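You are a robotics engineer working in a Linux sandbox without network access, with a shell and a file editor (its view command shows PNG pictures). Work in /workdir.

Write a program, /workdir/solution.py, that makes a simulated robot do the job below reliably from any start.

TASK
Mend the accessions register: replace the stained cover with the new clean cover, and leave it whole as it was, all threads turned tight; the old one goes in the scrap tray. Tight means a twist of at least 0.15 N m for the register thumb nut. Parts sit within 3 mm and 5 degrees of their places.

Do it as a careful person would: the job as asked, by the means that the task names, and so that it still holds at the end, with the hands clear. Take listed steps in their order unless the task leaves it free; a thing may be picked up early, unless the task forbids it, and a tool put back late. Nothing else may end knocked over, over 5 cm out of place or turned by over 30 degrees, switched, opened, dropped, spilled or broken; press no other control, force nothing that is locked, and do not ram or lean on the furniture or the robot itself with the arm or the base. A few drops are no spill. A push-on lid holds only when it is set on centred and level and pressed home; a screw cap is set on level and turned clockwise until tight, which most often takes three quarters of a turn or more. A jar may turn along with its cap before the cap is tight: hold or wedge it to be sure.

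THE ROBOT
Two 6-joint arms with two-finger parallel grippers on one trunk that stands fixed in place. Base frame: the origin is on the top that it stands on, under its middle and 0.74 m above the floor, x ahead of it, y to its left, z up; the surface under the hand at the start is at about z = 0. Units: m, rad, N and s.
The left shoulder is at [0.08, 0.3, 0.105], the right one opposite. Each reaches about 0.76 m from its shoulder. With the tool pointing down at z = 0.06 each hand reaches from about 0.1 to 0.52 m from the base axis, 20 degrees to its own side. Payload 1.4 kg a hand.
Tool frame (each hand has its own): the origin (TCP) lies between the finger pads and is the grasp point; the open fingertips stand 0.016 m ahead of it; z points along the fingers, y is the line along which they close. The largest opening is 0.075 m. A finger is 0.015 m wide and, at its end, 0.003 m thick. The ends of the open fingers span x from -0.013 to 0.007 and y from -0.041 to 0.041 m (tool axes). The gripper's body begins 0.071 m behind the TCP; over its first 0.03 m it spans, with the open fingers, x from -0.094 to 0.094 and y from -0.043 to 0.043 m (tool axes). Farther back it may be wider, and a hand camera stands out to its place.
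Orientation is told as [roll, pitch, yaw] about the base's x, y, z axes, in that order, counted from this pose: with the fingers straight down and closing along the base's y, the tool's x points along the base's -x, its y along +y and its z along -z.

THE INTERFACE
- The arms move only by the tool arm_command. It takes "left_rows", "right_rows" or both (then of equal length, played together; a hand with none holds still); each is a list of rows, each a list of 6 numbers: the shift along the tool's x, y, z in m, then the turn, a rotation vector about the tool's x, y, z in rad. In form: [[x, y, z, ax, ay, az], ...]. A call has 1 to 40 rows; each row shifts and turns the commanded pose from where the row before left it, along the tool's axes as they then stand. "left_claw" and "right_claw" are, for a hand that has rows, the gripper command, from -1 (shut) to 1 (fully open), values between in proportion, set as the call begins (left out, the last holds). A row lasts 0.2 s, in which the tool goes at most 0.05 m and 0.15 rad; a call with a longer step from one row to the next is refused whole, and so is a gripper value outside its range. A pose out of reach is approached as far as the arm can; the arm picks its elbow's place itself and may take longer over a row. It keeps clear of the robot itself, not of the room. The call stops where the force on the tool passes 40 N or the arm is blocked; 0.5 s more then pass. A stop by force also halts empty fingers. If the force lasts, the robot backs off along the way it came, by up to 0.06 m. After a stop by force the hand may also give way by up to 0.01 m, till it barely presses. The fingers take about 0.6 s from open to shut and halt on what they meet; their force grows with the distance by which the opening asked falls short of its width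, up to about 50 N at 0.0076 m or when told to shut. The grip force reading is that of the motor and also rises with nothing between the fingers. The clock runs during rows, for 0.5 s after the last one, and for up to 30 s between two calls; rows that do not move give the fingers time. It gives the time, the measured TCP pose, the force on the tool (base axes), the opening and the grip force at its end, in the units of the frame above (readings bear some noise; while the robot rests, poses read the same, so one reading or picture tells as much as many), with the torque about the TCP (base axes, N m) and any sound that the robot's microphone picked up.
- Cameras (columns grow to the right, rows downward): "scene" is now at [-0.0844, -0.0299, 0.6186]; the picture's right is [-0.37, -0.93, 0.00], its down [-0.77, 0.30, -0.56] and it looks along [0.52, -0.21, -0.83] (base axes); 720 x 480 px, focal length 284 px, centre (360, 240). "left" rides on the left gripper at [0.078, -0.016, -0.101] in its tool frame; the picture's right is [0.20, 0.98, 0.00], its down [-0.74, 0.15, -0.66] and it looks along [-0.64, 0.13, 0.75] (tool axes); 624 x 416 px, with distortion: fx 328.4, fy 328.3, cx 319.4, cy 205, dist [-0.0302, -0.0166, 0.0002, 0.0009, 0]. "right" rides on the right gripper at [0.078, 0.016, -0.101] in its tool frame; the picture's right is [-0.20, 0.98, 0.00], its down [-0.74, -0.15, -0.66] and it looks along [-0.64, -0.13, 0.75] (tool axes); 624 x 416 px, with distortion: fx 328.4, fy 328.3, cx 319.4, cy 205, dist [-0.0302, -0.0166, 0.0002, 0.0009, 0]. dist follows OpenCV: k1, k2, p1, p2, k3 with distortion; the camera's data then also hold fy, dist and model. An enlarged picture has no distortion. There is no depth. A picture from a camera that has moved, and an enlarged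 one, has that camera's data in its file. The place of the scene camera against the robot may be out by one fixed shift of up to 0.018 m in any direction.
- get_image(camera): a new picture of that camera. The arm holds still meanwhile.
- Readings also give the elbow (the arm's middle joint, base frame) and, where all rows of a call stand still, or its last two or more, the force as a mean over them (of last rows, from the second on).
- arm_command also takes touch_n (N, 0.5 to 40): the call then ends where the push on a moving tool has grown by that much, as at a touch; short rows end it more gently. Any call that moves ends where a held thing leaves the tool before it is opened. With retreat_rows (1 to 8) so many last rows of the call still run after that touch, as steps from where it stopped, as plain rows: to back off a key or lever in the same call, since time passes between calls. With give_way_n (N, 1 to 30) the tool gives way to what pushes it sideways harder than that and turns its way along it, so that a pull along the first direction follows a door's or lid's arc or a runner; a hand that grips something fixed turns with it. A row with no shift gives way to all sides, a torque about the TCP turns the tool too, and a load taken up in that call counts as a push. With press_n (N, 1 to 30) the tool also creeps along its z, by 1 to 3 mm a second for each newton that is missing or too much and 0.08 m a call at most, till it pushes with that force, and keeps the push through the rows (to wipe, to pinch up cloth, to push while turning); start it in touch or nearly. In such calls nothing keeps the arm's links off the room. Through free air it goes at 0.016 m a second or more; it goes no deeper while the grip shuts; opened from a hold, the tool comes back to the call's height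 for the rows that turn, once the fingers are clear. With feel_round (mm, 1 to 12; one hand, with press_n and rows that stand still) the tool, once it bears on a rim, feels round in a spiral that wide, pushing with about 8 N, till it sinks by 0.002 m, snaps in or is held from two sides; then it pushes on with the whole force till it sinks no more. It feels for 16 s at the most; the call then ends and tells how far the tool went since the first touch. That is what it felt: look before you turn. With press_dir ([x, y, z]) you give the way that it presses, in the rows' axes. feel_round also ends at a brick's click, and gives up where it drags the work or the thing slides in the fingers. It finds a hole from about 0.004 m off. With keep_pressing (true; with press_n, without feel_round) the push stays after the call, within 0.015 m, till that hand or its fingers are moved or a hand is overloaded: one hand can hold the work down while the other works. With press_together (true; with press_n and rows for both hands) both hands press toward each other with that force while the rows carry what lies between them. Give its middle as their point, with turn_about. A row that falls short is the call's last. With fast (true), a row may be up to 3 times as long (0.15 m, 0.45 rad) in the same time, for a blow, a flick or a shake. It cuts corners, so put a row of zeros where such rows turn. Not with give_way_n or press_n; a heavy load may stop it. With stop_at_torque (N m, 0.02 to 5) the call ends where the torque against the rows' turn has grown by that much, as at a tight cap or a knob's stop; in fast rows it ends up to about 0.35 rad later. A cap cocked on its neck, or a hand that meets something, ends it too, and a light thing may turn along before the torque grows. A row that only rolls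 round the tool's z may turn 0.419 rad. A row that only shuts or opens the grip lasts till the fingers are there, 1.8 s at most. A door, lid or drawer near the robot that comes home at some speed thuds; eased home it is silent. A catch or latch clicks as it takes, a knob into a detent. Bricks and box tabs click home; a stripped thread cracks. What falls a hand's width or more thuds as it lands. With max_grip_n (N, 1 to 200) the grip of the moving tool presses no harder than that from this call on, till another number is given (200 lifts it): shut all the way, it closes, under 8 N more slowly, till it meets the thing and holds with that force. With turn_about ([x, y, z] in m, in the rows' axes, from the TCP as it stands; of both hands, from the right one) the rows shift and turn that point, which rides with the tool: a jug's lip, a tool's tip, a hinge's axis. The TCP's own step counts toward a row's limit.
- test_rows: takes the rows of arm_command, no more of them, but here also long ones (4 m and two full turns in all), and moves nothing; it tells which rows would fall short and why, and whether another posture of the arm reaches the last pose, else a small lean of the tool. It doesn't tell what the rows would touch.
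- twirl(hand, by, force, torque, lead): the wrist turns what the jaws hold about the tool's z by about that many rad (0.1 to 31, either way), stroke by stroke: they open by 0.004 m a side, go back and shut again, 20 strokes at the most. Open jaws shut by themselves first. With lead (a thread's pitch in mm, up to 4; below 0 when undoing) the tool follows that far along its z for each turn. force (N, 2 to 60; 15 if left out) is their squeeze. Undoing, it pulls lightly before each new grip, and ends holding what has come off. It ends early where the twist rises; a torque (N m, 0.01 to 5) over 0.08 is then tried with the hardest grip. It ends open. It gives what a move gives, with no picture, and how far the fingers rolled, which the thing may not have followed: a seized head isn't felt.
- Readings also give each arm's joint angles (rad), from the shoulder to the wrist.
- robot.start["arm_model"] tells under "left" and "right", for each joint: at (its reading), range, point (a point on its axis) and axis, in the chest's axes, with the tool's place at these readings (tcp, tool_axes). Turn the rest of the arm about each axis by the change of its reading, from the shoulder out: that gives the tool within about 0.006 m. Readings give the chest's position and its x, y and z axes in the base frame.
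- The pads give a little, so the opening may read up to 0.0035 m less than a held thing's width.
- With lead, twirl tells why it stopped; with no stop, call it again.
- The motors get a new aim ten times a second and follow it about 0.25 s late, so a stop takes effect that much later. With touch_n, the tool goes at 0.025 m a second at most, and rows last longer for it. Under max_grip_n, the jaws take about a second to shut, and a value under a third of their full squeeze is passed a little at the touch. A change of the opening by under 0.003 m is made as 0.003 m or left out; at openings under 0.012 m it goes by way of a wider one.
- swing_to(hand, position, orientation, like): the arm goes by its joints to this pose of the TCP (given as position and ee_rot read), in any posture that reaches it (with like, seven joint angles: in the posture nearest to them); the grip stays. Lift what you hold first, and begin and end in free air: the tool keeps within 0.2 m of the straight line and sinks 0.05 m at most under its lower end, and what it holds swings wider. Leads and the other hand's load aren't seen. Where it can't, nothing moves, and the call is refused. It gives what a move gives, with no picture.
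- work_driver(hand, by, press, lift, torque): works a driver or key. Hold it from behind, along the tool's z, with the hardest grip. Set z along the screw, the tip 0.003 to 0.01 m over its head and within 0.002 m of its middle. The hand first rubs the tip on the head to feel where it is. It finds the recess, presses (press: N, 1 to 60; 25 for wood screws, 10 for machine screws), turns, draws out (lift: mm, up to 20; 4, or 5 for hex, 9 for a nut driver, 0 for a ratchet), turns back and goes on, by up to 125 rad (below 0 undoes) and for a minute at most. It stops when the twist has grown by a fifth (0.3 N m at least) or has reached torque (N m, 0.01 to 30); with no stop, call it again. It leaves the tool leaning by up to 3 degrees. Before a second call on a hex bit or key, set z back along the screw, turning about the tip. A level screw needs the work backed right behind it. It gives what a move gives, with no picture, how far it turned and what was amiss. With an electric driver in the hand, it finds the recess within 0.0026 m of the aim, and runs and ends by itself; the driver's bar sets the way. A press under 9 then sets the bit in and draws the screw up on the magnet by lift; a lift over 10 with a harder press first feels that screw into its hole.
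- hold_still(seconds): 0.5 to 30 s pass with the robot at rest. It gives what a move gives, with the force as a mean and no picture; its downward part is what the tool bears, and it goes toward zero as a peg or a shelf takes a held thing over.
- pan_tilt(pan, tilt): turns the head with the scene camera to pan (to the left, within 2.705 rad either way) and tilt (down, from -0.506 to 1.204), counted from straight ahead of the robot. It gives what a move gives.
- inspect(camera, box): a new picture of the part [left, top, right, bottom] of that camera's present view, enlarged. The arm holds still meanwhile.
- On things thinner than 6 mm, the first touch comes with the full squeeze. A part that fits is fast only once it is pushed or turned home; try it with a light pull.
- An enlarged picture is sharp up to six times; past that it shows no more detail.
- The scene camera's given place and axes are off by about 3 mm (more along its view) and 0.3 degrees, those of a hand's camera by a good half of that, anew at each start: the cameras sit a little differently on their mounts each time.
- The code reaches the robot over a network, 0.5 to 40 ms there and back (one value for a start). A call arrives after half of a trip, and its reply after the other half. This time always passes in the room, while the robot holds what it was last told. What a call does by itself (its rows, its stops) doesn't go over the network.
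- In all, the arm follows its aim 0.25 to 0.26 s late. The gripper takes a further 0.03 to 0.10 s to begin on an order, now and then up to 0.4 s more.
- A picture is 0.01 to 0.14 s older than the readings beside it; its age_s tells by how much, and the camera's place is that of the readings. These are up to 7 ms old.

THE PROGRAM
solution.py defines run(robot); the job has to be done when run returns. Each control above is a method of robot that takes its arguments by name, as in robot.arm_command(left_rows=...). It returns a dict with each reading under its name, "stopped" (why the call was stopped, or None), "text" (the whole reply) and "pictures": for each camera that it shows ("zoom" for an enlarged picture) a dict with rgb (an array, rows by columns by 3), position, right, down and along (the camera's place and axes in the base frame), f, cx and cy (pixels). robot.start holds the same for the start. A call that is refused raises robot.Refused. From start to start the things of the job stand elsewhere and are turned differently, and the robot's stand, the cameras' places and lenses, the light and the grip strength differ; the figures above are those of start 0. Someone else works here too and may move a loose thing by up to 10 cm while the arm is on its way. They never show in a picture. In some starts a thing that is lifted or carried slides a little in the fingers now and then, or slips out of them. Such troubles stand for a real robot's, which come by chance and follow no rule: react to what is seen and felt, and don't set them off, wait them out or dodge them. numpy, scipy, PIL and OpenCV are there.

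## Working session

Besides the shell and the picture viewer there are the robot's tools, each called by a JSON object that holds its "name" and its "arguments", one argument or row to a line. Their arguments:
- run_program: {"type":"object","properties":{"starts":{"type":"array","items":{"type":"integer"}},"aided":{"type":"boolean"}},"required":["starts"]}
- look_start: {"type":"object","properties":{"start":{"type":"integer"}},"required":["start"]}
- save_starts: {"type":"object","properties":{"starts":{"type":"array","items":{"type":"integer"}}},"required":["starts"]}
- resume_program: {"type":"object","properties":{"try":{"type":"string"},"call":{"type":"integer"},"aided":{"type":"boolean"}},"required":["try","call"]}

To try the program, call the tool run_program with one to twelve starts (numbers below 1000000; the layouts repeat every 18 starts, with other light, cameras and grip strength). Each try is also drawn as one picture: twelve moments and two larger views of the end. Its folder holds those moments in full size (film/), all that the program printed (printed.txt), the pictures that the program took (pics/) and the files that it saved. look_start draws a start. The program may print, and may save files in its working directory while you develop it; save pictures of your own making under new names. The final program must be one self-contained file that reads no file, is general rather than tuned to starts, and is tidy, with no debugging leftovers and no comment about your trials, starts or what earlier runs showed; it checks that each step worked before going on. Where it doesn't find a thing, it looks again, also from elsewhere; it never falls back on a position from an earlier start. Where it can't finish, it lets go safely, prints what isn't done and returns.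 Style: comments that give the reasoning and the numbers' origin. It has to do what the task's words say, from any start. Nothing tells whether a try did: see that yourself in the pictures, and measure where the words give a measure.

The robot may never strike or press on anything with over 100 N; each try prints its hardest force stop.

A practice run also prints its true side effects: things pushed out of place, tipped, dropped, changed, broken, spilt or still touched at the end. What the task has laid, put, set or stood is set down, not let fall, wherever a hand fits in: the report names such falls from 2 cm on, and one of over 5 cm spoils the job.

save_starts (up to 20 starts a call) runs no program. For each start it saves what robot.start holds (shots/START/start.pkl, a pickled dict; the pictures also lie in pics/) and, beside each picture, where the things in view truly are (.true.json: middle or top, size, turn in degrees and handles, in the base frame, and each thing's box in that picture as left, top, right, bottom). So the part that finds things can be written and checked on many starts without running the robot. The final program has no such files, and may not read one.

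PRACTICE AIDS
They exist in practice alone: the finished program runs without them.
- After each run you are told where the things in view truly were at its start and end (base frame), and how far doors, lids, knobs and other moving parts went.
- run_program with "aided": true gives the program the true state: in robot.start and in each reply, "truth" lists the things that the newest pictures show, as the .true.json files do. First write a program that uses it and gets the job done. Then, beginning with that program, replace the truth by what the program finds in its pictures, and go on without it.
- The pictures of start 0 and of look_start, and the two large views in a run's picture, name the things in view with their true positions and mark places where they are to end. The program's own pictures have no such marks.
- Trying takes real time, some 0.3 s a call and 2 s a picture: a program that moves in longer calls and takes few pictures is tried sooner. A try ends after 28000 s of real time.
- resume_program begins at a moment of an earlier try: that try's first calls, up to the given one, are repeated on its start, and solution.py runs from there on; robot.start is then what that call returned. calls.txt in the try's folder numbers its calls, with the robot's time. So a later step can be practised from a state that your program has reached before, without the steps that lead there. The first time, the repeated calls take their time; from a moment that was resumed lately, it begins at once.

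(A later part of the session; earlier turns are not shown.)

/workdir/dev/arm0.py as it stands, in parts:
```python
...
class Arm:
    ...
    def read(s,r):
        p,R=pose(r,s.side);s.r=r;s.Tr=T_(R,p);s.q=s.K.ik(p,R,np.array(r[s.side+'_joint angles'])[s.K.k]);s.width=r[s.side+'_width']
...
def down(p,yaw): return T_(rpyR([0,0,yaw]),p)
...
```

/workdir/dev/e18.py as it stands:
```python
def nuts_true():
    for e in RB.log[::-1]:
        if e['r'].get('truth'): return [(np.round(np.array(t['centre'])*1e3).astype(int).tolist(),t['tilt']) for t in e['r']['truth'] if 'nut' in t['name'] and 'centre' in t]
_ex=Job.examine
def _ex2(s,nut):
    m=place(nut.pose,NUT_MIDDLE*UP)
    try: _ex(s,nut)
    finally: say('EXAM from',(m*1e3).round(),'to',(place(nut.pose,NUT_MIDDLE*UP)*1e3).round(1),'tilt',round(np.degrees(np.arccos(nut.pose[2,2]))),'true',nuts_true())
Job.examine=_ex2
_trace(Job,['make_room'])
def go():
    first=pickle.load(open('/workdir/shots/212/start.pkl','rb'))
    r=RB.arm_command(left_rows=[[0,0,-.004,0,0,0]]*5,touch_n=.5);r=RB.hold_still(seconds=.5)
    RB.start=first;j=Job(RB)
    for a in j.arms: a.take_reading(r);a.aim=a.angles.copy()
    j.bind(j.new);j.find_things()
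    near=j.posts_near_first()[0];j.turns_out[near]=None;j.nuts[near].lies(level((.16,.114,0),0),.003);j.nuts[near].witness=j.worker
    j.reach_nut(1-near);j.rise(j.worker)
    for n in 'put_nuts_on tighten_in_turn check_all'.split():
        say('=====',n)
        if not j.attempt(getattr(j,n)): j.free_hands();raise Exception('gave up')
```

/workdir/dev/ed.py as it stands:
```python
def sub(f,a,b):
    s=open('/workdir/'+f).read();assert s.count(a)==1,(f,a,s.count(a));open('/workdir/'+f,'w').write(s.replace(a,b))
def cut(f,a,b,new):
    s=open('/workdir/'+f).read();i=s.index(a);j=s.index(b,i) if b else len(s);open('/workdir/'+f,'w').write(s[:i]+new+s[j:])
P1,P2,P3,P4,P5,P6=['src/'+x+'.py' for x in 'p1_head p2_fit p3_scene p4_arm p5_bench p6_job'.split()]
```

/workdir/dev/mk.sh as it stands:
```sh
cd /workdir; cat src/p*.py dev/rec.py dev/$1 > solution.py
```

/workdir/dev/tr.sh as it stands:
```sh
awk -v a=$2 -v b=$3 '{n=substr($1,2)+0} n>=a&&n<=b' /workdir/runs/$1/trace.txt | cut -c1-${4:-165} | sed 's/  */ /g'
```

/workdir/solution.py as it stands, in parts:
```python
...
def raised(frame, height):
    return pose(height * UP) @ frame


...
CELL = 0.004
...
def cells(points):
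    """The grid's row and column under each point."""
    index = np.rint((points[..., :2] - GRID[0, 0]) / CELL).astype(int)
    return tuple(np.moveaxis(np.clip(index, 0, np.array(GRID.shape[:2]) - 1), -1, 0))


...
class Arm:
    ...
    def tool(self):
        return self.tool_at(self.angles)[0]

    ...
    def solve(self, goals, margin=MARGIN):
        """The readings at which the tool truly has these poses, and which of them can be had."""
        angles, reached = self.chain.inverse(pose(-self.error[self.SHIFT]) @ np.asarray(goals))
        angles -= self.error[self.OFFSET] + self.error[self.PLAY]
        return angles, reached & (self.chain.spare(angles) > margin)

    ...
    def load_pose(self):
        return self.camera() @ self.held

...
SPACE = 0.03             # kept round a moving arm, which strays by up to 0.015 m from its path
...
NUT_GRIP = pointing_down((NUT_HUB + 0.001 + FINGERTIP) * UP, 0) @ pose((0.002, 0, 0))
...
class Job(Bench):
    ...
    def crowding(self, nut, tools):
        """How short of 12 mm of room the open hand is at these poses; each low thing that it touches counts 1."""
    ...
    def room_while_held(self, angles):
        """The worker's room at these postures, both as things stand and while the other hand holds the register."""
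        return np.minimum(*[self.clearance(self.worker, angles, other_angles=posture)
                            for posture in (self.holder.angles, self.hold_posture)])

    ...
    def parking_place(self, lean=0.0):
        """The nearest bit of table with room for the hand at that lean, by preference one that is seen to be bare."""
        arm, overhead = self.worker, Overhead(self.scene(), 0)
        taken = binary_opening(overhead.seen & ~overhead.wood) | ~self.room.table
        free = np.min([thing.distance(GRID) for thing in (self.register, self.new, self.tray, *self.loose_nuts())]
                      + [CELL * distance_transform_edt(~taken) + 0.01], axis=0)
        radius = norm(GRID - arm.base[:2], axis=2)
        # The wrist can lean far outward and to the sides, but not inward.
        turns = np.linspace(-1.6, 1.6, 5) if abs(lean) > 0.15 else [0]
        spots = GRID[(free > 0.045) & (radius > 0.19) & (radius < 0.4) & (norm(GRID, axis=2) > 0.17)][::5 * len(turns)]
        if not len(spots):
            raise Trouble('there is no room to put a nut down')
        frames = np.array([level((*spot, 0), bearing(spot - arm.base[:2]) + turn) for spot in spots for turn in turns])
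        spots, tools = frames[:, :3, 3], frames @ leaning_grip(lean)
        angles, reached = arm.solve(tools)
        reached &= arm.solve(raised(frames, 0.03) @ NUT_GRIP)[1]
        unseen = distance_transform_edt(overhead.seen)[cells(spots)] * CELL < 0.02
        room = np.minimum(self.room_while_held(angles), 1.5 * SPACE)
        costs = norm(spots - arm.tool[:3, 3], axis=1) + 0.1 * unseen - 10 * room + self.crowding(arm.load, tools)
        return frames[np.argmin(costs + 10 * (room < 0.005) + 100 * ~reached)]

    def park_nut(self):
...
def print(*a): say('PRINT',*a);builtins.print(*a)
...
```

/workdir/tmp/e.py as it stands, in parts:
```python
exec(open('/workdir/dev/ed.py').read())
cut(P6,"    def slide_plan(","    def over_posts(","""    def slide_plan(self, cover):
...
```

View /workdir/runs/053_start212/film.png

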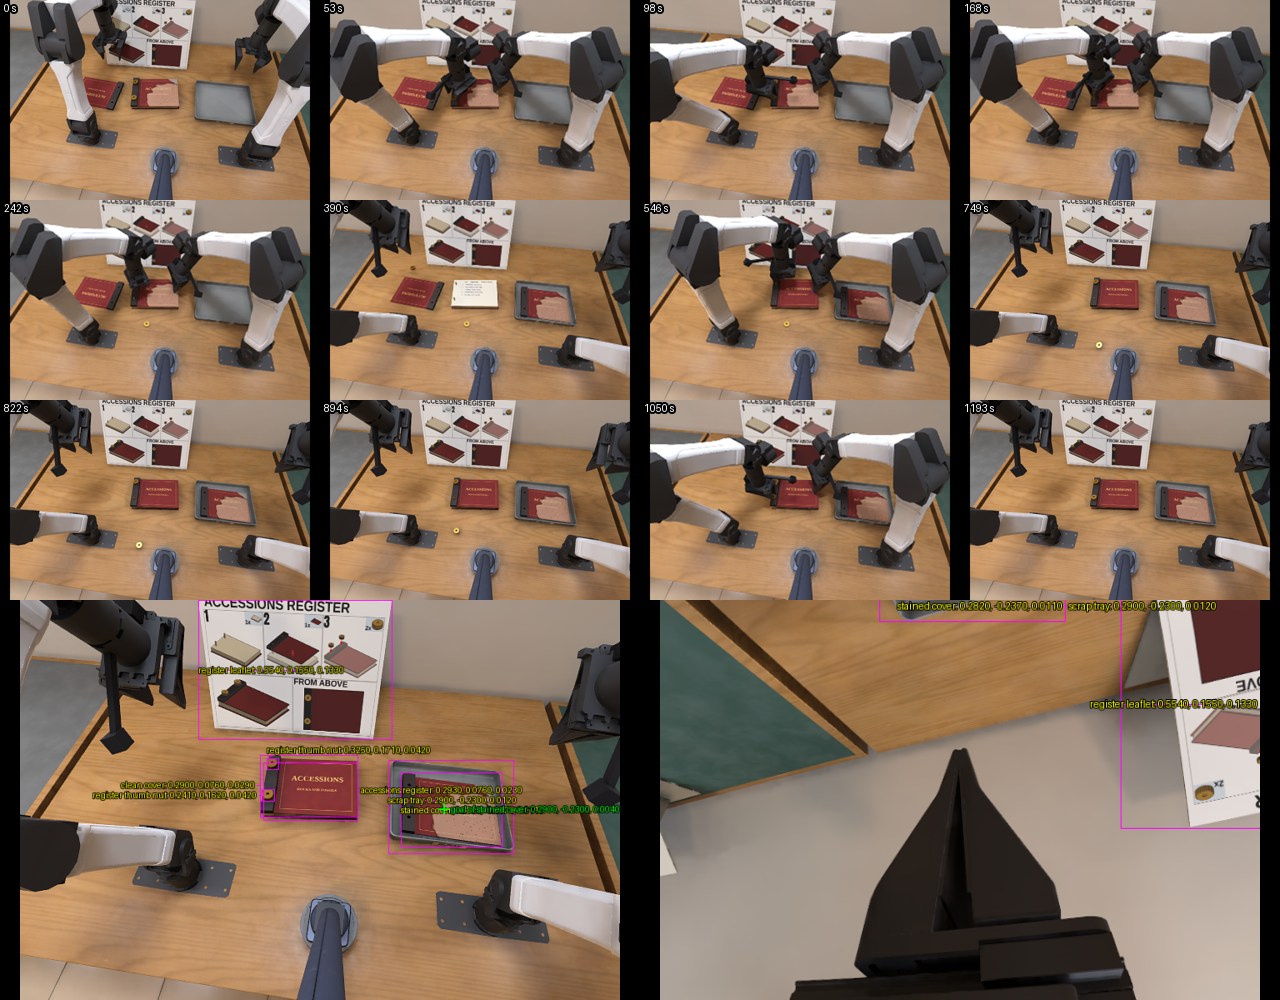

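```bash
cd /workdir && bash dev/tr.sh 053_start212 33 82; sed -n 1,137p src/p1_head.py
```

```text
[33 816] fit cover_edges OK 360 0.820 [-0.1 -1.6 -3.3] [-0.1 1. 0.9]
[33 816] > stand_up thumb nut
[33 816] > survey 
[35 822] > examine thumb nut
[37 831] mv l 36 tcp [ 58.6 114.3 85. ] miss [0.6 0.3 0. ] [ 8 -2 2 0 12 2] w 75.000 F [ 0.1 -1.9 2.8] Mz 0.020
[40 838] mv l 17 tcp [ 59.1 114.8 84. ] miss [ 1.1 0.8 -1. ] [ 2 4 1 2 8 -5] w 75.000 F [-0.5 -0.7 2. ] Mz 0.000
[41 838] fit nut_edges OK 90 0.880 [-9.8 3.4 5.3] [-0.9 -0.6 -0.4]
[41 838] fit nut_edges OK 96 0.940 [-0.8 2.5 0.9] [-0.3 0.1 -0.9]
[41 838] fit nut_edges FAIL 40 0.260 [-7.6 2.2 1.4] [ 1.1 -2.4 0.8]
[41 838] fit nut_edges FAIL 37 0.280 [-0.3 0.9 1.7] [ 0.3 -0.1 0.8]
[41 838] fit nut_edges FAIL 40 0.320 [-9.2 4.2 3.5] [10.3 -4.8 4.6]
[41 838] fit nut_edges FAIL 33 0.240 [0.4 1.4 0.5] [ 1.1 -0.2 -0.8]
[41 838] fit nut_edges FAIL 30 0.270 [-10.2 4.2 0.7] [ 13.6 -13.6 -4.1]
[41 838] fit nut_edges OK 46 0.450 [-0.5 1.4 0.4] [0.6 0.6 0.1]
[41 838] fit nut_edges FAIL 19 0.150 [3.4 0.2 2.1] [-0. 3. 1.4]
[41 838] fit nut_edges FAIL 24 0.240 [ 1.7 1.5 -0.3] [ 1.6 0.6 -0.7]
[41 838] fit nut_edges FAIL 43 0.400 [-9.4 3.1 3.8] [ 3.2 -1.3 -10.9]
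[41 838] fit nut_edges FAIL 50 0.380 [-0.6 0.6 -0. ] [ 0.2 -0.7 -0.3]
[41 838] fit nut_edges FAIL 40 0.300 [-2.7 1.3 2.5] [-15.1 -4.6 -4.4]
[41 838] fit nut_edges FAIL 40 0.280 [ 1.1 -0.9 0.5] [-1.9 -0.4 -1. ]
[41 838] fit nut_edges FAIL 34 0.270 [-1.4 4.3 0.1] [-1.8 -1.9 0.3]
[41 838] fit nut_edges FAIL 12 0.180 [-1.6 1.1 -0.4] [-0.1 0.2 0.2]
[41 838] fit nut_edges FAIL 40 0.310 [-10.5 5.4 -1.9] [ 1.2 0.2 -2.9]
[41 838] fit nut_edges FAIL 32 0.250 [0.1 0.1 0.6] [-0.5 0.4 0.4]
[41 838] fit nut_edges FAIL 25 0.110 [1.5 6.5 2.8] [ 3. -12.4 0.7]
[41 838] fit nut_edges FAIL 32 0.220 [-0.2 2.3 0.3] [ 1.1 -1.3 0.3]
[41 838] fit nut_edges FAIL 41 0.310 [-3.5 6.4 3.9] [-2.6 -5.1 -1.1]
[41 838] fit nut_edges FAIL 28 0.210 [-2.2 1.3 -2.2] [-0.1 -0.2 -0.9]
[41 838] fit nut_edges FAIL 40 0.320 [-3.1 5.5 -0.4] [-7.9 -5.3 0.5]
[41 838] fit nut_edges FAIL 39 0.300 [-0.7 4. 0.1] [3.7 1. 2. ]
[41 838] fit nut_edges FAIL 37 0.270 [-8.1 4.7 5.4] [-3. 6.4 -9.2]
[41 838] fit nut_edges FAIL 30 0.460 [-0.6 1.5 -0.3] [ 0.3 -0.1 -1. ]
[41 838] fit nut_edges FAIL 40 0.220 [-9.9 4.4 -0.6] [ 11.8 -10.7 -6.2]
[41 838] fit nut_edges FAIL 23 0.200 [ 1.5 -1.8 0.7] [ 0.1 -0.8 -1.1]
[41 838] fit nut_edges FAIL 31 0.410 [-7.2 4.9 1.1] [-0.3 1.5 -0.9]
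[41 838] fit nut_edges FAIL 48 0.380 [ 0.9 0.9 -1. ] [ 1.2 0.1 -0.1]
[41 838] fit nut_edges FAIL 40 0.300 [-4.3 2.5 0.5] [-4. -3.1 -4.4]
[41 838] fit nut_edges FAIL 41 0.310 [0.9 1.5 0.3] [-0.2 0.1 -0.5]
[41 838] fit nut_edges OK 49 0.480 [-10.4 6. -4.9] [-4.4 4.4 1.3]
[41 838] fit nut_edges FAIL 37 0.370 [ 1.9 -3.3 -0.2] [-0.8 2.4 -3. ]
[41 838] fit nut_edges OK 52 0.500 [-6.6 4.8 5.8] [ 9.9 -16.1 -14.8]
[41 838] fit nut_edges OK 48 0.460 [0.2 1.1 0.5] [ 0.3 3.1 -3.4]
[41 838] fit nut_edges FAIL 32 0.250 [-7. 2.1 4.5] [3.2 6. 2.7]
[41 838] fit nut_edges FAIL 25 0.360 [-0.9 0.9 -0.9] [1.6 1.5 1.1]
[41 838] fit nut_edges FAIL 43 0.290 [-9.3 1.6 1.1] [-0.1 -1.4 2.8]
[41 838] fit nut_edges FAIL 32 0.220 [ 0.3 1.4 -0.6] [ 2.1 1. -0.1]
[41 838] fit nut_edges FAIL 35 0.300 [-8.1 2.1 5.4] [-6.2 -3.1 -7.7]
[41 838] fit nut_edges OK 47 0.450 [-0.4 3.7 -1.8] [-4.3 -2.3 8.7]
[41 838] fit nut_edges OK 65 0.630 [-9.2 1.7 5.4] [-11.7 -1.6 -2.8]
[41 838] fit nut_edges OK 56 0.490 [-0.4 1.7 0.9] [ 0.8 4.3 -3.7]
[41 838] fit nut_edges OK 95 0.940 [-0. 0.1 0.4] [-1.3 0.5 -0.3]
[41 838] fit nut_edges OK 91 0.920 [2.3 0.5 0.6] [-1.1 1.6 -0.9]
[41 838] fit nut_edges OK 99 1.000 [ 2.9 -0.7 3.1] [-19.4 21.5 19.8]
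[41 838] fit nut_edges OK 89 0.890 [ 2. -0.1 1.3] [-0.6 0.3 0.3]
[41 838] fit nut_edges OK 95 0.940 [ 2.5 -3.7 -0.4] [18.3 7.9 26.7]
[41 838] fit nut_edges OK 92 0.910 [2.4 0.5 0.7] [-0.7 -1.6 1.3]
[41 838] fit nut_edges OK 40 0.400 [2. 2.5 1.7] [-1. 0.7 2.1]
[41 838] fit nut_edges FAIL 30 0.290 [ 1.9 0.3 -1.2] [-1.1 -2.8 3.7]
[41 838] fit nut_edges OK 95 0.940 [-4.6 0.6 0.4] [ -2.8 -18.1 -28.9]
[41 838] fit nut_edges OK 92 0.920 [2.4 0.5 0.6] [-0.9 1.4 -0.9]
[41 838] fit nut_edges OK 97 0.970 [-1.5 2.2 2.9] [-32.9 2.2 -14.3]
[41 838] fit nut_edges OK 91 0.920 [ 1.6 -0.4 1.7] [-0.9 0.8 -0.2]
[41 838] fit nut_edges FAIL 53 0.330 [-0.5 -0.5 -1.7] [-8.5 1.7 2.3]
[41 838] fit nut_edges FAIL 49 0.310 [ 1. 0.9 -0.6] [ 0.5 -1.9 -0.4]
[41 838] fit nut_edges FAIL 52 0.310 [ 1.6 0.8 -3.6] [ -6.1 -22. -10.5]
[41 838] fit nut_edges FAIL 41 0.370 [ 1.3 -0.4 0.7] [-0.5 1.6 2.4]
[41 838] fit nut_edges FAIL 49 0.310 [-0.4 -2.3 0.2] [20.2 10.3 14.2]
[41 838] fit nut_edges FAIL 22 0.290 [1.1 0.3 0.3] [0.3 0.8 0.2]
[41 838] fit nut_edges FAIL 45 0.330 [ 0.4 -2.1 -1.5] [ 3.2 -1.8 1.9]
[41 838] fit nut_edges FAIL 27 0.110 [-0.8 -0.5 -0.9] [-0.7 0.2 0.1]
[41 838] fit nut_edges OK 56 0.560 [1.8 4.2 2.2] [ 5.5 -7. 1.1]
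[41 838] fit nut_edges FAIL 24 0.190 [-0.4 -0.5 -0.5] [0.6 0.5 0.2]
[41 838] fit nut_edges FAIL 50 0.340 [-2. -1.4 0.1] [-9.5 11.7 3.8]
[41 838] fit nut_edges FAIL 45 0.300 [ 4. 2. -0.1] [ 2.7 -3.5 -4.9]
[41 838] fit nut_edges FAIL 47 0.260 [-0.2 -1. -0.5] [ -2.5 -17.7 -10.2]
[41 838] fit nut_edges OK 43 0.410 [ 0.4 -1.9 0.4] [-0.8 -1.1 -2.5]
[41 838] fit nut_edges FAIL 50 0.380 [ 1.3 -2.8 -0.7] [ 4.9 10.5 -1.1]
[41 838] fit nut_edges FAIL 32 0.110 [ 0.2 -1.3 -1. ] [-1.2 -1.2 -0.9]
[41 838] fit nut_edges FAIL 46 0.330 [ 0.3 -1.3 -1.5] [-4.1 1.4 -3.3]
[41 838] fit nut_edges FAIL 23 0.360 [ 0.3 -0.4 -1.4] [ 1.2 -0. -0.1]
[41 838] fit nut_edges OK 56 0.560 [0.5 0. 0.3] [ 8.5 -8.1 0.5]
[41 838] fit nut_edges FAIL 45 0.190 [ 2.2 1.5 -0.4] [ 0.3 0.4 -0. ]
[41 838] fit nut_edges OK 57 0.560 [ 3. -0.7 2.7] [ 5.8 -16.6 -16.8]
[41 838] fit nut_edges OK 61 0.590 [1.9 0.1 0.1] [-0.2 -0.4 1.2]
[41 838] fit nut_edges OK 69 0.680 [ 3.6 -1.9 -1.8] [-20.9 -7.3 -27.4]
[41 838] fit nut_edges OK 63 0.630 [2.5 0.5 0.5] [-0.7 0.5 -0.1]
[41 838] fit nut_edges FAIL 48 0.380 [ 1.6 3.5 -0.8] [-4.7 1.9 -1.3]
[41 838] fit nut_edges FAIL 32 0.190 [3.7 0.7 0. ] [-1.6 1.5 0.2]
[41 838] fit nut_edges FAIL 40 0.330 [-3.2 0.6 0.5] [11.5 -9.3 11.7]
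[41 838] fit nut_edges FAIL 43 0.360 [2.1 0.3 0.2] [-0.5 1.4 -0.1]
[41 838] fit nut_edges OK 58 0.440 [-1.3 2.5 1.6] [20.1 1.8 11.9]
[41 838] fit nut_edges OK 56 0.510 [ 1.2 -0.4 -0.1] [ 0.8 3.3 -1.8]
[41 838] fit nut_edges OK 67 0.670 [-0.1 -0.2 0.3] [-1.3 0.5 -0.3]
[41 838] fit nut_edges OK 63 0.610 [2.4 0.4 0.5] [-0.5 -1.8 1.6]
[41 838] EXAM from [ 58. 114. 8.] to [ 50.5 103.7 10.3] tilt 1 true [([51, 104, 7], 0), ([324, 172, 42], 0)]
[41 838] > turn_over thumb nut
[42 854] mv l 18 tcp [ 57.2 109. 89.5] miss [ 0.5 1.1 -0. ] [ 3 -6 3 1 8 6] w 75.000 F [ 0. -1.9 1.1] Mz 0.040
[44 857] mv l 4 tcp [ 57.8 107.3 41.9] miss [ 1.1 -0.6 -2.6] [ -3 10 4 -9 1 -12] w 52.100 F [-2.1 -1.3 2.4] Mz 0.060
[45 858] mv l 2 tcp [ 55.3 108.3 30.8] miss [-1.5 0.4 1.3] [ 7 -6 -2 4 1 9] w 52.100 F [ 1.5 -0.7 1.3] Mz -0.050
[46 860] mv l 1 tcp [ 56.2 108.8 28.9] miss [-0.6 0.9 -0.6] [ 3 5 -1 3 1 6] w 52.100 F [0.4 0.9 1.9] Mz 0.050
[47 862] mv l 5 T tcp [ 56.5 109.2 21.5] miss [-0.2 1.3 6. ] [ -1 -11 -20 38 -1 -1] w 51.800 F [ 0.3 1.7 11. ] Mz 0.170
[49 866] mv l 7 tcp [ 57.6 109. 45.4] miss [ 0.9 1.3 -1.4] [-3 -1 6 -1 3 -4] w 23.200 F [-0.5 -0.2 -2.9] Mz 0.040
[49 866] > make_room left 
[50 868] mv l 7 tcp [104.2 123.4 48.8] miss [-0. -2. 2.] [ 0 -8 -4 0 -1 -10] w 23.000 F [ 0.6 3.1 -1.4] Mz -0.070
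[51 868] > move_load left 
[51 868] PRINT Trouble: the way is blocked
[51 868] > start_afresh
[51 868] > set_down left
[52 868] fit nut_edges FAIL 23 0.300 [-0. -0.4 0.4] [0. 0. 0.]
[52 868] fit nut_edges FAIL 25 0.290 [ 0.3 -0.5 0.4] [ 1. -0. -0.]
[53 872] STOP stopped in row 12 (left hand): the force on the tool changed by as much as was asked; the commanded pose now l
[54 873] mv l 10 T tcp [103.9 124.7 25.8] miss [-0.3 1.3 6.1] [ 2 -11 -17 33 1 5] w 23.000 F [-0.2 0.5 1.4] Mz -0.040
[57 878] mv l 6 tcp [104.3 125.1 84.9] miss [ 0.3 0.4 -1.4] [-1 7 1 0 0 -3] w 52.100 F [ 1. 0.6 -2.1] Mz -0.010
[58 880] > release
[58 880] > survey 
[59 887] mv l 30 tcp [262.6 312. 273. ] miss [0.4 2.7 0.2] [-18 -4 3 -6 -8 -13] w 52.100 F [ 0. -0.7 -1.3] Mz -0.030
[62 888] fit register_edges OK 346 0.990 [ 1. -2.6 1.5] [-0.2 -1.2 -2.3]
[63 888] fit cover_edges OK 356 0.820 [-0.1 -1.6 -3.3] [-0.1 1. 0.9]
[63 888] > stand_up thumb nut
[63 888] > survey 
[65 894] > examine thumb nut
[67 902] mv l 27 tcp [109.7 133.1 86. ] miss [-1.6 -1.1 1. ] [ 1 -3 -3 0 -9 2] w 75.000 F [0.1 0.1 2.3] Mz 0.040
[70 908] mv l 18 tcp [109.9 136.5 84.9] miss [-1.4 2.3 -0.1] [ 6 -7 5 5 4 0] w 75.000 F [ 0.7 -2.1 -0.1] Mz 0.000
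[71 908] fit nut_edges OK 95 0.940 [-2.1 -0.9 -1.8] [-0.5 -0.5 -0.5]
[71 908] fit nut_edges OK 97 0.960 [-2.7 2.1 0.7] [-0. -3. 3.]
[71 908] fit nut_edges OK 87 0.830 [-6.3 -2. -0.8] [ 2.2 -25.5 -21.8]
[71 908] fit nut_edges OK 97 0.970 [-2.8 2.3 1. ] [-1.2 -2.5 2. ]
[71 908] fit nut_edges OK 49 0.400 [-2.5 -0. 4. ] [-3.1 -2.1 -0.8]
[71 908] fit nut_edges FAIL 23 0.180 [-0.9 0.2 0.2] [ 0.5 -0. 0.1]
[71 908] fit nut_edges FAIL 44 0.330 [-0.9 -1.3 5.8] [2.8 7.5 7.7]
[71 908] fit nut_edges FAIL 29 0.220 [-0.3 0.9 0.2] [ 0. -0. -0.2]
[71 908] fit nut_edges OK 96 0.950 [ 1.6 -3.5 -2.1] [17. 21.3 18.6]
[71 908] fit nut_edges OK 97 0.950 [-2.8 2.1 0.7] [ 0.3 -3.3 3.1]
[71 908] fit nut_edges OK 68 0.510 [-3. -0.5 1.9] [ 5.9 -7.2 -0.9]
[71 908] fit nut_edges FAIL 39 0.350 [-3.3 3.5 -1.4] [ 6.1 -7.9 8.4]
[71 908] fit nut_edges FAIL 28 0.260 [-2.3 1.1 -8. ] [-2.1 5.4 5.3]
[71 908] fit nut_edges FAIL 53 0.340 [ 0.7 -2.3 0.6] [ 0.3 -0.9 -0.6]
[71 908] fit nut_edges FAIL 43 0.320 [ 2.1 -1.2 -1.8] [ 1.7 -2.2 5.5]
[71 908] fit nut_edges FAIL 40 0.310 [-2.3 3.2 0.2] [-1.5 -1.1 -1.2]
[71 908] fit nut_edges OK 60 0.450 [-3.5 -2. -2.2] [ -2.4 4.2 -10.7]
[71 908] fit nut_edges FAIL 20 0.190 [-2.3 2.1 -0.3] [-3.1 -0.2 -1. ]
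[71 908] fit nut_edges OK 51 0.420 [-2.5 0.9 1.3] [13.7 -2.9 -4. ]
[71 908] fit nut_edges FAIL 28 0.440 [-1.8 1.6 0.2] [-1.2 0.8 0.6]
[71 908] fit nut_edges FAIL 33 0.220 [3.3 4.5 2.1] [ 2.1 -9.5 -1.6]
[71 908] fit nut_edges FAIL 16 0.180 [-0.7 1.4 0.3] [-1.1 2. 0.2]
[71 908] fit nut_edges FAIL 26 0.180 [-5.9 2.1 1.3] [-1.3 16.6 0.6]
[71 908] fit nut_edges FAIL 26 0.210 [ 2.7 -3.4 1.2] [-1. -2.5 -3.6]
[71 908] fit nut_edges FAIL 46 0.370 [-0.8 0.5 -6.2] [ 8.4 21.6 3.3]
[71 908] fit nut_edges FAIL 48 0.340 [ 0.9 -0.9 0.1] [ 0.1 -0.1 -0.4]
[71 908] fit nut_edges FAIL 49 0.370 [-1.2 -1.3 2.2] [11.1 5.1 0. ]
[71 908] fit nut_edges FAIL 33 0.200 [-2.4 2.5 0.4] [ 3.7 -0.3 0.6]
[71 908] fit nut_edges FAIL 50 0.380 [-2.6 -1.3 1.9] [10.7 -1.2 -0.7]
[71 908] fit nut_edges FAIL 22 0.320 [-0.7 0.9 0.3] [-0.6 0.4 -1.2]
[71 908] fit nut_edges FAIL 36 0.280 [ 0.6 -0.7 3.9] [ 9.1 -0.8 -6.4]
[71 908] fit nut_edges FAIL 17 0.190 [0.6 0.3 0.5] [-0.6 0.5 0. ]
[71 908] fit nut_edges OK 79 0.780 [-6.3 -1. -5.1] [-10. 28.1 18. ]
[71 908] fit nut_edges OK 64 0.610 [-0.7 0.7 -0. ] [-0.6 -1.4 -0.4]
[71 908] fit nut_edges OK 79 0.760 [-3.6 2.3 -1.9] [23.2 10.1 7. ]
[71 908] fit nut_edges OK 62 0.540 [-0.9 0.7 0.3] [-0.4 -1.5 0.5]
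[71 908] fit nut_edges OK 78 0.760 [ 1.5 1.5 -2.9] [ 14. -20.9 -13.3]
[71 908] fit nut_edges OK 60 0.550 [-0.8 0.6 0.3] [-1. -0.8 -0.1]
[71 908] fit nut_edges OK 64 0.640 [ 1.8 -1.9 -4.1] [-17.9 -22.2 -18.7]
[71 908] fit nut_edges OK 71 0.690 [-2.7 2.2 0.8] [-1.2 -1.8 1. ]
[71 908] fit nut_edges FAIL 48 0.390 [-2. -0.7 4.1] [-4.5 1.1 -1.8]
[71 908] fit nut_edges FAIL 28 0.250 [-1.5 0.6 0.1] [ 0. 0.8 -0.9]
[71 908] fit nut_edges OK 77 0.710 [-1.9 -1.5 -4.1] [-8.4 -0.4 -0.4]
[71 908] fit nut_edges OK 64 0.610 [-0.6 0.4 0.4] [-0.9 -1.1 -0.2]
[71 908] fit nut_edges OK 97 0.960 [-0.1 -0.2 1.1] [-1. -1.7 1.6]
[71 908] fit nut_edges OK 94 0.930 [ 2.6 2.8 -0.7] [-0.5 -6.8 8.6]
[71 908] fit nut_edges OK 88 0.850 [-0.2 2.9 1.8] [-34. -4.8 1.2]
[71 908] fit nut_edges OK 93 0.910 [0.9 0.2 2.8] [ 0.7 0.4 -1.3]
[71 908] fit nut_edges OK 95 0.950 [3.9 0.7 1.3] [-12.3 27.1 16.4]
[71 908] fit nut_edges OK 88 0.880 [1.7 1.2 2.1] [-0.9 0.5 0.4]
[71 908] fit nut_edges OK 61 0.420 [1.1 0.4 1.1] [ 7.7 13.8 0.1]
[71 908] fit nut_edges OK 48 0.470 [ 2.4 2.5 -0.6] [ 1.4 3.9 -2.6]
[71 908] fit nut_edges OK 64 0.520 [-1.5 1.1 0.8] [ 5.6 -13.7 -0.7]
[71 908] fit nut_edges FAIL 43 0.350 [ 2.2 2.3 -1.6] [-1.9 -2.3 3.9]
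[71 908] fit nut_edges OK 97 0.960 [-4.3 0.3 1.2] [-11. -22.3 -24.6]
[71 908] fit nut_edges OK 95 0.940 [1.8 1.2 1.9] [0.1 0.5 0.2]
[71 908] fit nut_edges OK 59 0.410 [-0.3 -0.5 -0.3] [-5.2 4.3 -2.5]
[71 908] fit nut_edges FAIL 23 0.170 [ 1.5 1.8 -0.7] [ 2.8 -1. 1. ]
[71 908] fit nut_edges OK 58 0.480 [-2.1 -0.8 -2.6] [-4.3 4.4 -2.1]
[71 908] fit nut_edges FAIL 22 0.320 [ 0.5 1.8 -0.7] [-1.5 0.8 -0.5]
[71 908] fit nut_edges FAIL 45 0.300 [-1.4 -1.1 -3.5] [ 1.9 -7.8 3. ]
[71 908] fit nut_edges FAIL 52 0.320 [0.1 2.7 0.1] [-1.1 -1.1 -0.8]
[71 908] fit nut_edges FAIL 44 0.270 [ 2.6 1.2 -1.6] [-2.6 22.1 -2.8]
[71 908] fit nut_edges FAIL 30 0.300 [-0.6 -1.3 0.2] [0.9 1.1 0.6]
[71 908] fit nut_edges FAIL 50 0.400 [ 1.3 0.3 -1. ] [-3.4 7.6 -2.6]
[71 908] fit nut_edges FAIL 42 0.300 [-0.5 -0.4 -0.5] [-0. -0.9 0.8]
[71 908] fit nut_edges OK 54 0.450 [-0.2 -4.3 0.6] [-12.1 2.5 -5.1]
[71 908] fit nut_edges FAIL 20 0.160 [-0.2 2.8 0.7] [ 1.3 -0.2 0.1]
[71 908] fit nut_edges FAIL 44 0.340 [-0.5 -0.7 -0.2] [ 4.3 -3.3 -3.7]
[71 908] fit nut_edges FAIL 38 0.250 [1.9 2.1 0.4] [-2.2 0.9 0.9]
[71 908] fit nut_edges FAIL 41 0.150 [ 0.1 -0.2 -1.1] [-1.5 -2.8 -5.8]
[71 908] fit nut_edges FAIL 42 0.250 [1.2 2. 0. ] [ 0.4 0.2 -0.5]
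[71 908] fit nut_edges FAIL 42 0.310 [ 1.2 -0. -2.6] [ 2.6 14.5 -0.5]
[71 908] fit nut_edges FAIL 41 0.270 [ 1.5 0.1 -0.5] [-0. -0.5 -0.6]
[71 908] fit nut_edges OK 63 0.430 [-0.4 -0.6 -1.6] [-0.8 4.7 -6. ]
[71 908] fit nut_edges FAIL 40 0.310 [-1.8 -1. -0.6] [-1. -0.6 0.1]
[71 908] fit nut_edges OK 63 0.490 [-0.2 2.9 1.3] [10.4 2.1 -3.4]
[71 908] fit nut_edges OK 48 0.480 [1.1 1. 0.3] [-0. 0.7 -1. ]
[71 908] fit nut_edges OK 84 0.840 [4.2 0.9 0.2] [ 4.5 -26.1 -16.6]
[71 908] fit nut_edges OK 64 0.570 [1.3 1. 0.6] [-0.9 2. -0.8]
[71 908] fit nut_edges OK 69 0.670 [ 2.8 -2.2 -1.6] [-27.4 -16.8 -14. ]
[71 908] fit nut_edges OK 67 0.670 [2.8 2.6 0.8] [-0.3 1.2 -0.9]
[71 908] fit nut_edges OK 66 0.650 [-2.4 -2.5 -1.7] [-29.7 13.4 11.1]
[71 908] fit nut_edges OK 65 0.610 [2.8 2.5 1. ] [-1. 0.6 -0.4]
[71 908] fit nut_edges OK 85 0.840 [-4.3 0.6 -0.5] [ 0.7 26.9 17.3]
[71 908] fit nut_edges OK 58 0.500 [ 1.1 1. -0.2] [-0. 0.6 0.2]
[71 908] fit nut_edges OK 84 0.840 [ 0. -1.4 0.4] [-9.2 0.3 0.6]
[71 908] fit nut_edges OK 59 0.580 [1.4 1.2 0.3] [-0.6 0.4 0.2]
[71 908] EXAM from [111. 134. 8.] to [107.2 129.9 9.6] tilt 1 true [([107, 127, 7], 0), ([324, 172, 42], 0)]
[72 908] fit nut_edges OK 93 0.930 [2.1 2.4 1.2] [-0.1 -0.2 0. ]
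[72 908] > hold
[72 908] > release
[73 925] mv l 22 tcp [258.4 309.8 272. ] miss [-2.1 2. -0.3] [-7 -9 7 0 2 -5] w 75.000 F [ 0.4 -0.8 -1.9] Mz 0.010
[75 932] mv r 24 tcp [297.7 19.6 112.1] miss [-3.3 -4. 0.1] [ 2 -11 20 5 4 4] w 75.000 F [-2.7 -4.7 -0.8] Mz -0.030
[76 932] fit register_edges OK 253 1.000 [ 0.4 -0. -0.3] [-0.2 0.7 -0.9]
[78 945] mv r 15 tcp [303.7 -9.1 75.8] miss [ 0.4 -0.6 -3.6] [-2 10 1 -1 -1 -4] w 0.000 F [4. 4.1 1. ] Mz 0.060
[79 947] mv r 3 tcp [301.8 -8.8 49.7] miss [-1.4 -0.3 -1.6] [2 5 0 4 0 2] w 0.000 F [-0.1 0.1 1.4] Mz 0.030
[80 949] mv r 5 T tcp [302. -9.4 40.9] miss [-1.1 -0.9 6.5] [ -2 -5 -19 33 -7 -1] w 0.000 F [-0.3 -0.2 6.3] Mz -0.060
[81 950] > pick_nut thumb nut
[81 950] > approach left thumb nut 0.052
"""Mend the accessions register: swap its stained cover for the clean one.

One hand holds the register down while the other unscrews the two thumb nuts and parks them
on the table. The stained cover is lifted off its posts and laid in the scrap tray, the clean
one is lowered onto the posts, and the nuts are screwed on again and turned tight.

The motors' readings are degrees off the truth, so each arm calibrates itself from its own
pictures of the covers, which are flat, level and of known size. The scene camera finds
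things roughly; a hand's camera measures them again just before the hand takes hold.

A step that doesn't work out raises Trouble. The hands are then emptied, everything is sought
anew, since a thing may have slipped or been moved, and the step is taken up again.
"""
import itertools

import cv2
import numpy as np
from numpy.linalg import inv, norm
from scipy.linalg import block_diag
from scipy.ndimage import binary_closing, binary_fill_holes, binary_opening, distance_transform_edt, gaussian_filter1d
from scipy.spatial.distance import cdist
from scipy.spatial.transform import Rotation

# Sizes of the parts, measured in enlarged pictures. A cover's frame has its origin in the
# middle of its underside; x runs from the black binding bar toward the free end.
HALF_LENGTH, HALF_WIDTH, BOARD = 0.105, 0.075, 0.003
BAR_X, BAR_HALF, BAR_TOP = -0.091, 0.014, 0.014
HOLE_Y, HOLE_RADIUS = 0.0423, 0.00365
GOLD_X, GOLD_Y = (-0.06485, 0.09375), 0.0639      # the printed gold frame
PAGE_X, PAGE_Y = (-0.1042, 0.1018), 0.0718        # the pages, in the frame of a cover bound on them
PAGES_TOP, POST_TOP = 0.022, 0.0453               # above the table
POST_RADIUS, TIP_RADIUS = 0.00283, 0.002
POST_CONE = 0.003                                 # a nut sinks this far before its thread bites
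NUT_RADIUS, NUT_HEIGHT, NUT_HUB = 0.0122, 0.013, 0.0028
NUT_FACE, BORE_RADIUS = 0.0117, 0.00325
NUT_MIDDLE = (NUT_HUB + NUT_HEIGHT) / 2           # of the knurl
PITCH, THREAD_TURNS = 0.001, 6.0
TRAY_HALF, TRAY_FLOOR, TRAY_RIM = (0.125, 0.100), 0.004, 0.024
COVER_SIZE = HALF_LENGTH, HALF_WIDTH
RIM = np.array([(x, y, 0) for x in np.linspace(-1, 1, 5) for y in np.linspace(-1, 1, 4) if max(abs(x), abs(y)) == 1])
COVER_RIM = RIM * (*COVER_SIZE, 0)
POSTS = np.array([(BAR_X, -HOLE_Y, BAR_TOP), (BAR_X, HOLE_Y, BAR_TOP)])
FINGERTIP = 0.016                                 # ahead of the TCP
FULL_OPENING = 0.075
# A finger's outline as its camera sees it, fitted to many pictures: tool x, distance from the pad's face, tool z.
FINGER_OUTLINE = np.array([(-46.7, 1.7, -33), (-15.8, -0.3, 2), (-3.6, -0.3, 15.4), (7, -0.1, 14.8),
                           (6.9, 2.5, 13), (7.1, 6.9, -12.2), (7.2, 22.7, -50)]) / 1000


class Trouble(Exception):
    """A step did not work out."""


# ---------------------------------------------------------------------------------- geometry

UP = np.array([0.0, 0.0, 1.0])
FINGERS_DOWN = np.diag([-1.0, 1.0, -1.0])


def spin(vector):
    return Rotation.from_rotvec(vector).as_matrix()


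def unspin(matrix):
    return Rotation.from_matrix(matrix).as_rotvec()


def pose(position=(0, 0, 0), rotation=np.eye(3)):
    result = np.eye(4)
    result[:3, :3], result[:3, 3] = rotation, position
    return result


def level(position, yaw):
    return pose(position, spin(yaw * UP))


def pointing_down(position, yaw):
    return pose(position, spin(yaw * UP) @ FINGERS_DOWN)


def raised(frame, height):
    return pose(height * UP) @ frame


def place(frame, points):
    return np.asarray(points, float) @ frame[:3, :3].T + frame[:3, 3]


def place_in_each(frames, points):
    return points @ frames[:, :3, :3].swapaxes(1, 2) + frames[:, None, :3, 3]


def heading(frame):
    return np.arctan2(frame[1, 0], frame[0, 0])


def bearing(vector):
    return np.arctan2(vector[1], vector[0])


def tilt_of(frame):
    return np.arccos(min(abs(frame[2, 2]), 1))


def tool_yaw(frame):
    return np.arctan2(-frame[..., 0, 1], frame[..., 1, 1])


def wrap(angle):
    return (angle + np.pi) % (2 * np.pi) - np.pi


def gap(start, end):
    """Shift and turn from one pose to another, in the axes that both are given in."""
    return np.r_[end[:3, 3] - start[:3, 3], unspin(end[:3, :3] @ start[:3, :3].T)]


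def nudged(frame, twist):
    return pose(frame[:3, 3] + twist[:3], spin(twist[3:]) @ frame[:3, :3])


def eased(count):
    """Shares of a path for that many rows, gentler at both ends so the soft arm doesn't swing."""
    share = np.arange(1, count + 1) / count
    return share - 0.6 * np.sin(2 * np.pi * share) / (2 * np.pi)


def box_corners(x_span, y_span, z_span):
    return np.array(list(itertools.product(x_span, y_span, z_span)), float)


def ring(centre, radius, count=16):
    angle = np.arange(count) * 2 * np.pi / count
    return np.asarray(centre) + radius * np.c_[np.cos(angle), np.sin(angle), 0 * angle]
```

```bash
cd /workdir && cat > tmp/rp53.py <<'EOF'
import pickle,numpy as np,os
run='053_start212'
src=open(f'/workdir/runs/{run}/solution.py').read();G={'__name__':'x'};os.chdir('/workdir/tmp');exec(src,G)
L=pickle.load(open(f'/workdir/runs/{run}/log.pkl','rb'))
class End(BaseException): pass
class Rb:
    start=L['start'];i=0;Refused=type('Refused',(Exception,),{})
    def __getattr__(s,name):
        def f(**kw):
            if s.i>51: raise End
            e=L['log'][s.i];s.i+=1;assert e['name']==name,(s.i,e['name'],name);return e['r']
        return f
G['Fit'].__init__=G['_fit'];G['Rec'].save=lambda s:None
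J=G['Job'];ml=J.move_load
def ml2(s,arm,goal):
    print('goal',goal[:3,3],np.degrees(G['heading'](goal)),'now',arm.load_pose[:3,3],np.degrees(G['heading'](arm.load_pose)),arm.angles)
    r=J.roomiest
    def r2(o):
        o=list(o)
        for p,room in o: print(len(p),(room*1e3).round().astype(int), p[-1].round(2))
        return r(o)
    s.roomiest=r2
    ml(s,arm,goal)
J.move_load=ml2
pp=J.parking_place
def pp2(s,lean=0): print('lean',lean);return pp(s,lean)
J.parking_place=pp2
try: G['run'](Rb())
except End: pass
EOF
python tmp/rp53.py 2>&1 | cut -c1-200 | tail -22
```

```text
Trouble: the thumb nut is not where it was
lean -0.49466975253290224
goal [-0.068  0.164  0.   ] -42.1205882362365 now [0.103 0.122 0.029] -146.81954486462124 [ 1.572 -0.224  2.332  0.995  1.543 -1.013]
29 [  1  -1  -2  -4  -7 -10 -13 -16 -19 -23 -26 -29 -31 -33 -34 -34 -33 -32 -29 -27 -24 -22 -19 -17 -15 -13 -12 -10  -9] [ 2.13 -0.24  2.35  1.    1.54  1.37]
29 [  1  -1  -2  -4  -7 -10 -13 -16 -19 -23 -26 -29 -31 -33 -34 -34 -33 -32 -29 -27 -24 -22 -19 -17 -15 -13 -12 -10  -9] [ 2.13 -0.24  2.35  1.    1.54  1.37]
29 [  1  -1  -2  -4  -7 -10 -13 -16 -19 -23 -26 -29 -31 -33 -34 -34 -33 -32 -29 -27 -24 -22 -19 -17 -15 -13 -12 -10  -9] [ 2.13 -0.24  2.35  1.    1.54  1.37]
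29 [  1  -1  -3  -5  -7 -10 -13 -16 -20 -23 -26 -29 -32 -33 -34 -34 -33 -32 -30 -28 -25 -23 -20 -18 -16 -14 -12 -11  -9] [ 2.13 -0.24  2.35  1.    1.54  1.37]
29 [  1  -1  -3  -5  -7 -10 -13 -16 -20 -23 -26 -29 -32 -33 -34 -34 -33 -32 -30 -28 -25 -23 -20 -18 -16 -14 -12 -11  -9] [ 2.13 -0.24  2.35  1.    1.54  1.37]
29 [  1  -1  -3  -5  -7 -10 -13 -16 -20 -23 -26 -29 -32 -33 -34 -34 -33 -32 -30 -28 -25 -23 -20 -18 -16 -14 -12 -11  -9] [ 2.13 -0.24  2.35  1.    1.54  1.37]
29 [  6   8   9  10  12  13  11   5  -8 -21 -32 -38 -34 -22  -8   2   2   2   2   4   8   7   5   3   1  -1  -3  -5  -9] [ 2.13 -0.24  2.35  1.    1.54  1.37]
29 [  6   8   9  10  12   2 -13 -25 -28 -19  -4   2   2   2   2   3   4   7  11  13  10   7   5   3   1  -1  -3  -5  -9] [ 2.13 -0.24  2.35  1.    1.54  1.37]
29 [  6   8   9  10  12  13  14  11   7   4   2   2  -3 -17 -31 -40 -36 -21  -1   2   2   4   5   3   1  -1  -3  -5  -9] [ 2.13 -0.24  2.35  1.    1.54  1.37]
29 [ -3  -6 -10 -14 -19 -23 -29 -35 -42 -49 -56 -62 -68 -72 -74 -73 -70 -65 -60 -54 -47 -42 -36 -31 -27 -23 -19 -15  -9] [ 2.13 -0.24  2.35  1.    1.54  1.37]
29 [ -3  -6 -10 -14 -19 -23 -29 -35 -42 -49 -56 -62 -68 -72 -74 -73 -70 -65 -60 -54 -47 -42 -36 -31 -27 -23 -19 -15  -9] [ 2.13 -0.24  2.35  1.    1.54  1.37]
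29 [ -3  -6 -10 -14 -19 -23 -29 -35 -42 -49 -56 -62 -68 -72 -74 -73 -70 -65 -60 -54 -47 -42 -36 -31 -27 -23 -19 -15  -9] [ 2.13 -0.24  2.35  1.    1.54  1.37]
29 [ 12  18  14   8   3   2   1 -12 -24 -35 -44 -54 -47 -37 -37 -40 -41 -37 -31 -22 -12  -1   8  13  17  11   6   0  -9] [ 2.13 -0.24  2.35  1.    1.54  1.37]
29 [ 12  18  13   7   2 -15 -33 -48 -46 -31 -25 -37 -45 -49 -48 -44 -37 -29 -21 -11  -2   8  16  21  17  11   6   0  -9] [ 2.13 -0.24  2.35  1.    1.54  1.37]
29 [ 12  18  16   9   4   2   1  -9 -19 -28 -36 -41 -44 -42 -42 -56 -49 -30 -22 -19 -13  -5   3   7  14  11   6   0  -9] [ 2.13 -0.24  2.35  1.    1.54  1.37]
Trouble: the way is blocked
```

```bash
cd /workdir && python - <<'EOF'
exec(open('/workdir/dev/ed.py').read())
sub(P6,'''        angles, reached = arm.solve(tools)
        reached &= arm.solve(raised(frames, 0.03) @ NUT_GRIP)[1]
        unseen = distance_transform_edt(overhead.seen)[cells(spots)] * CELL < 0.02
        room = np.minimum(self.room_while_held(angles), 1.5 * SPACE)
        costs = norm(spots - arm.tool[:3, 3], axis=1) + 0.1 * unseen - 10 * room + self.crowding(arm.load, tools)
        return frames[np.argmin(costs + 10 * (room < 0.005) + 100 * ~reached)]
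''','''        # The hand arrives upright, and leans only as it goes down.
        postures, reached = zip(arm.solve(raised(frames, 0.03) @ NUT_GRIP), arm.solve(tools))
        room = np.minimum(*map(self.room_while_held, postures)).clip(max=1.5 * SPACE)
        unseen = distance_transform_edt(overhead.seen)[cells(spots)] * CELL < 0.02
        costs = norm(spots - arm.tool[:3, 3], axis=1) + 0.1 * unseen - 10 * room + self.crowding(arm.load, tools)
        return frames[np.argmin(costs + 10 * (room < 0.005) + 100 * ~np.all(reached, axis=0))]
''')
EOF
bash dev/mk.sh e18.py; sed -i "s#src=open(f'/workdir/runs/{run}/solution.py')#src=open('/workdir/solution.py')#" tmp/rp53.py; python tmp/rp53.py 2>&1 | cut -c1-200 | head -8
```

```text
Trouble: the thumb nut is not where it was
lean -0.49466975253290224
goal [0.356 0.256 0.   ] -101.16921095085692 now [0.103 0.122 0.029] -146.81954486462124 [ 1.572 -0.224  2.332  0.995  1.543 -1.013]
24 [  6   8  11  15  21  29  40  54  60  62  73  88 104 120 135 148 135 122 114 109  99  94  88  87] [ 0.31  0.12  1.96  1.03  1.54 -1.47]
24 [  6   8  11  15  21  29  40  54  61  63  78  93 110 125 140 146 131 122 114 105  99  94  88  87] [ 0.31  0.12  1.96  1.03  1.54 -1.47]
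24 [  6   8  11  15  21  29  40  54  60  62  69  83  99 115 130 144 139 126 118 109 103  94  92  87] [ 0.31  0.12  1.96  1.03  1.54 -1.47]
24 [  6   8  11  15  21  29  40  54  60  62  73  88 104 120 135 149 135 122 114 105  99  94  89  87] [ 0.31  0.12  1.96  1.03  1.54 -1.47]
24 [  6   8  11  15  21  29  40  54  61  63  78  93 110 125 140 146 131 122 114 105  99  94  88  87] [ 0.31  0.12  1.96  1.03  1.54 -1.47]
```

{"name": "resume_program", "arguments": {
  "try": "047_start212",
  "call": 329,
  "aided": true
}}

```text
start 212: the program ran to its end; ended at 1168 s after 181 calls; force stops 0; side effects: none; picture: runs/054_start212/film.png
truly, at the start (base frame, m): accessions register middle [0.294, 0.078, 0.023], turned -82.0 degrees; clean cover middle [0.27, 0.35, 0.007], turned 85.0 degrees; register thumb nut middle [0.24, 0.162, 0.042], turned -82.0 degrees; register thumb nut middle [0.323, 0.173, 0.042], turned -82.0 degrees; stained cover middle [0.294, 0.078, 0.029], turned -82.0 degrees; scrap tray top [0.29, -0.23, 0.004], turned -90.0 degrees; scrap tray middle [0.29, -0.23, 0.012], turned -90.0 degrees; register leaflet middle [0.554, 0.155, 0.133], turned -88.0 degrees
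truly, at the end (base frame, m): accessions register middle [0.293, 0.077, 0.023], turned -84.0 degrees; clean cover middle [0.291, 0.077, 0.029], turned -85.0 degrees; register thumb nut middle [0.242, 0.163, 0.042], turned -168.0 degrees; register thumb nut middle [0.326, 0.171, 0.042], turned -115.0 degrees; stained cover middle [0.282, -0.237, 0.011], turned -91.0 degrees; scrap tray top [0.29, -0.23, 0.004], turned -90.0 degrees; scrap tray middle [0.29, -0.23, 0.012], turned -90.0 degrees; register leaflet middle [0.554, 0.155, 0.133], turned -88.0 degrees
Trouble: the thumb nut is not where it was
```

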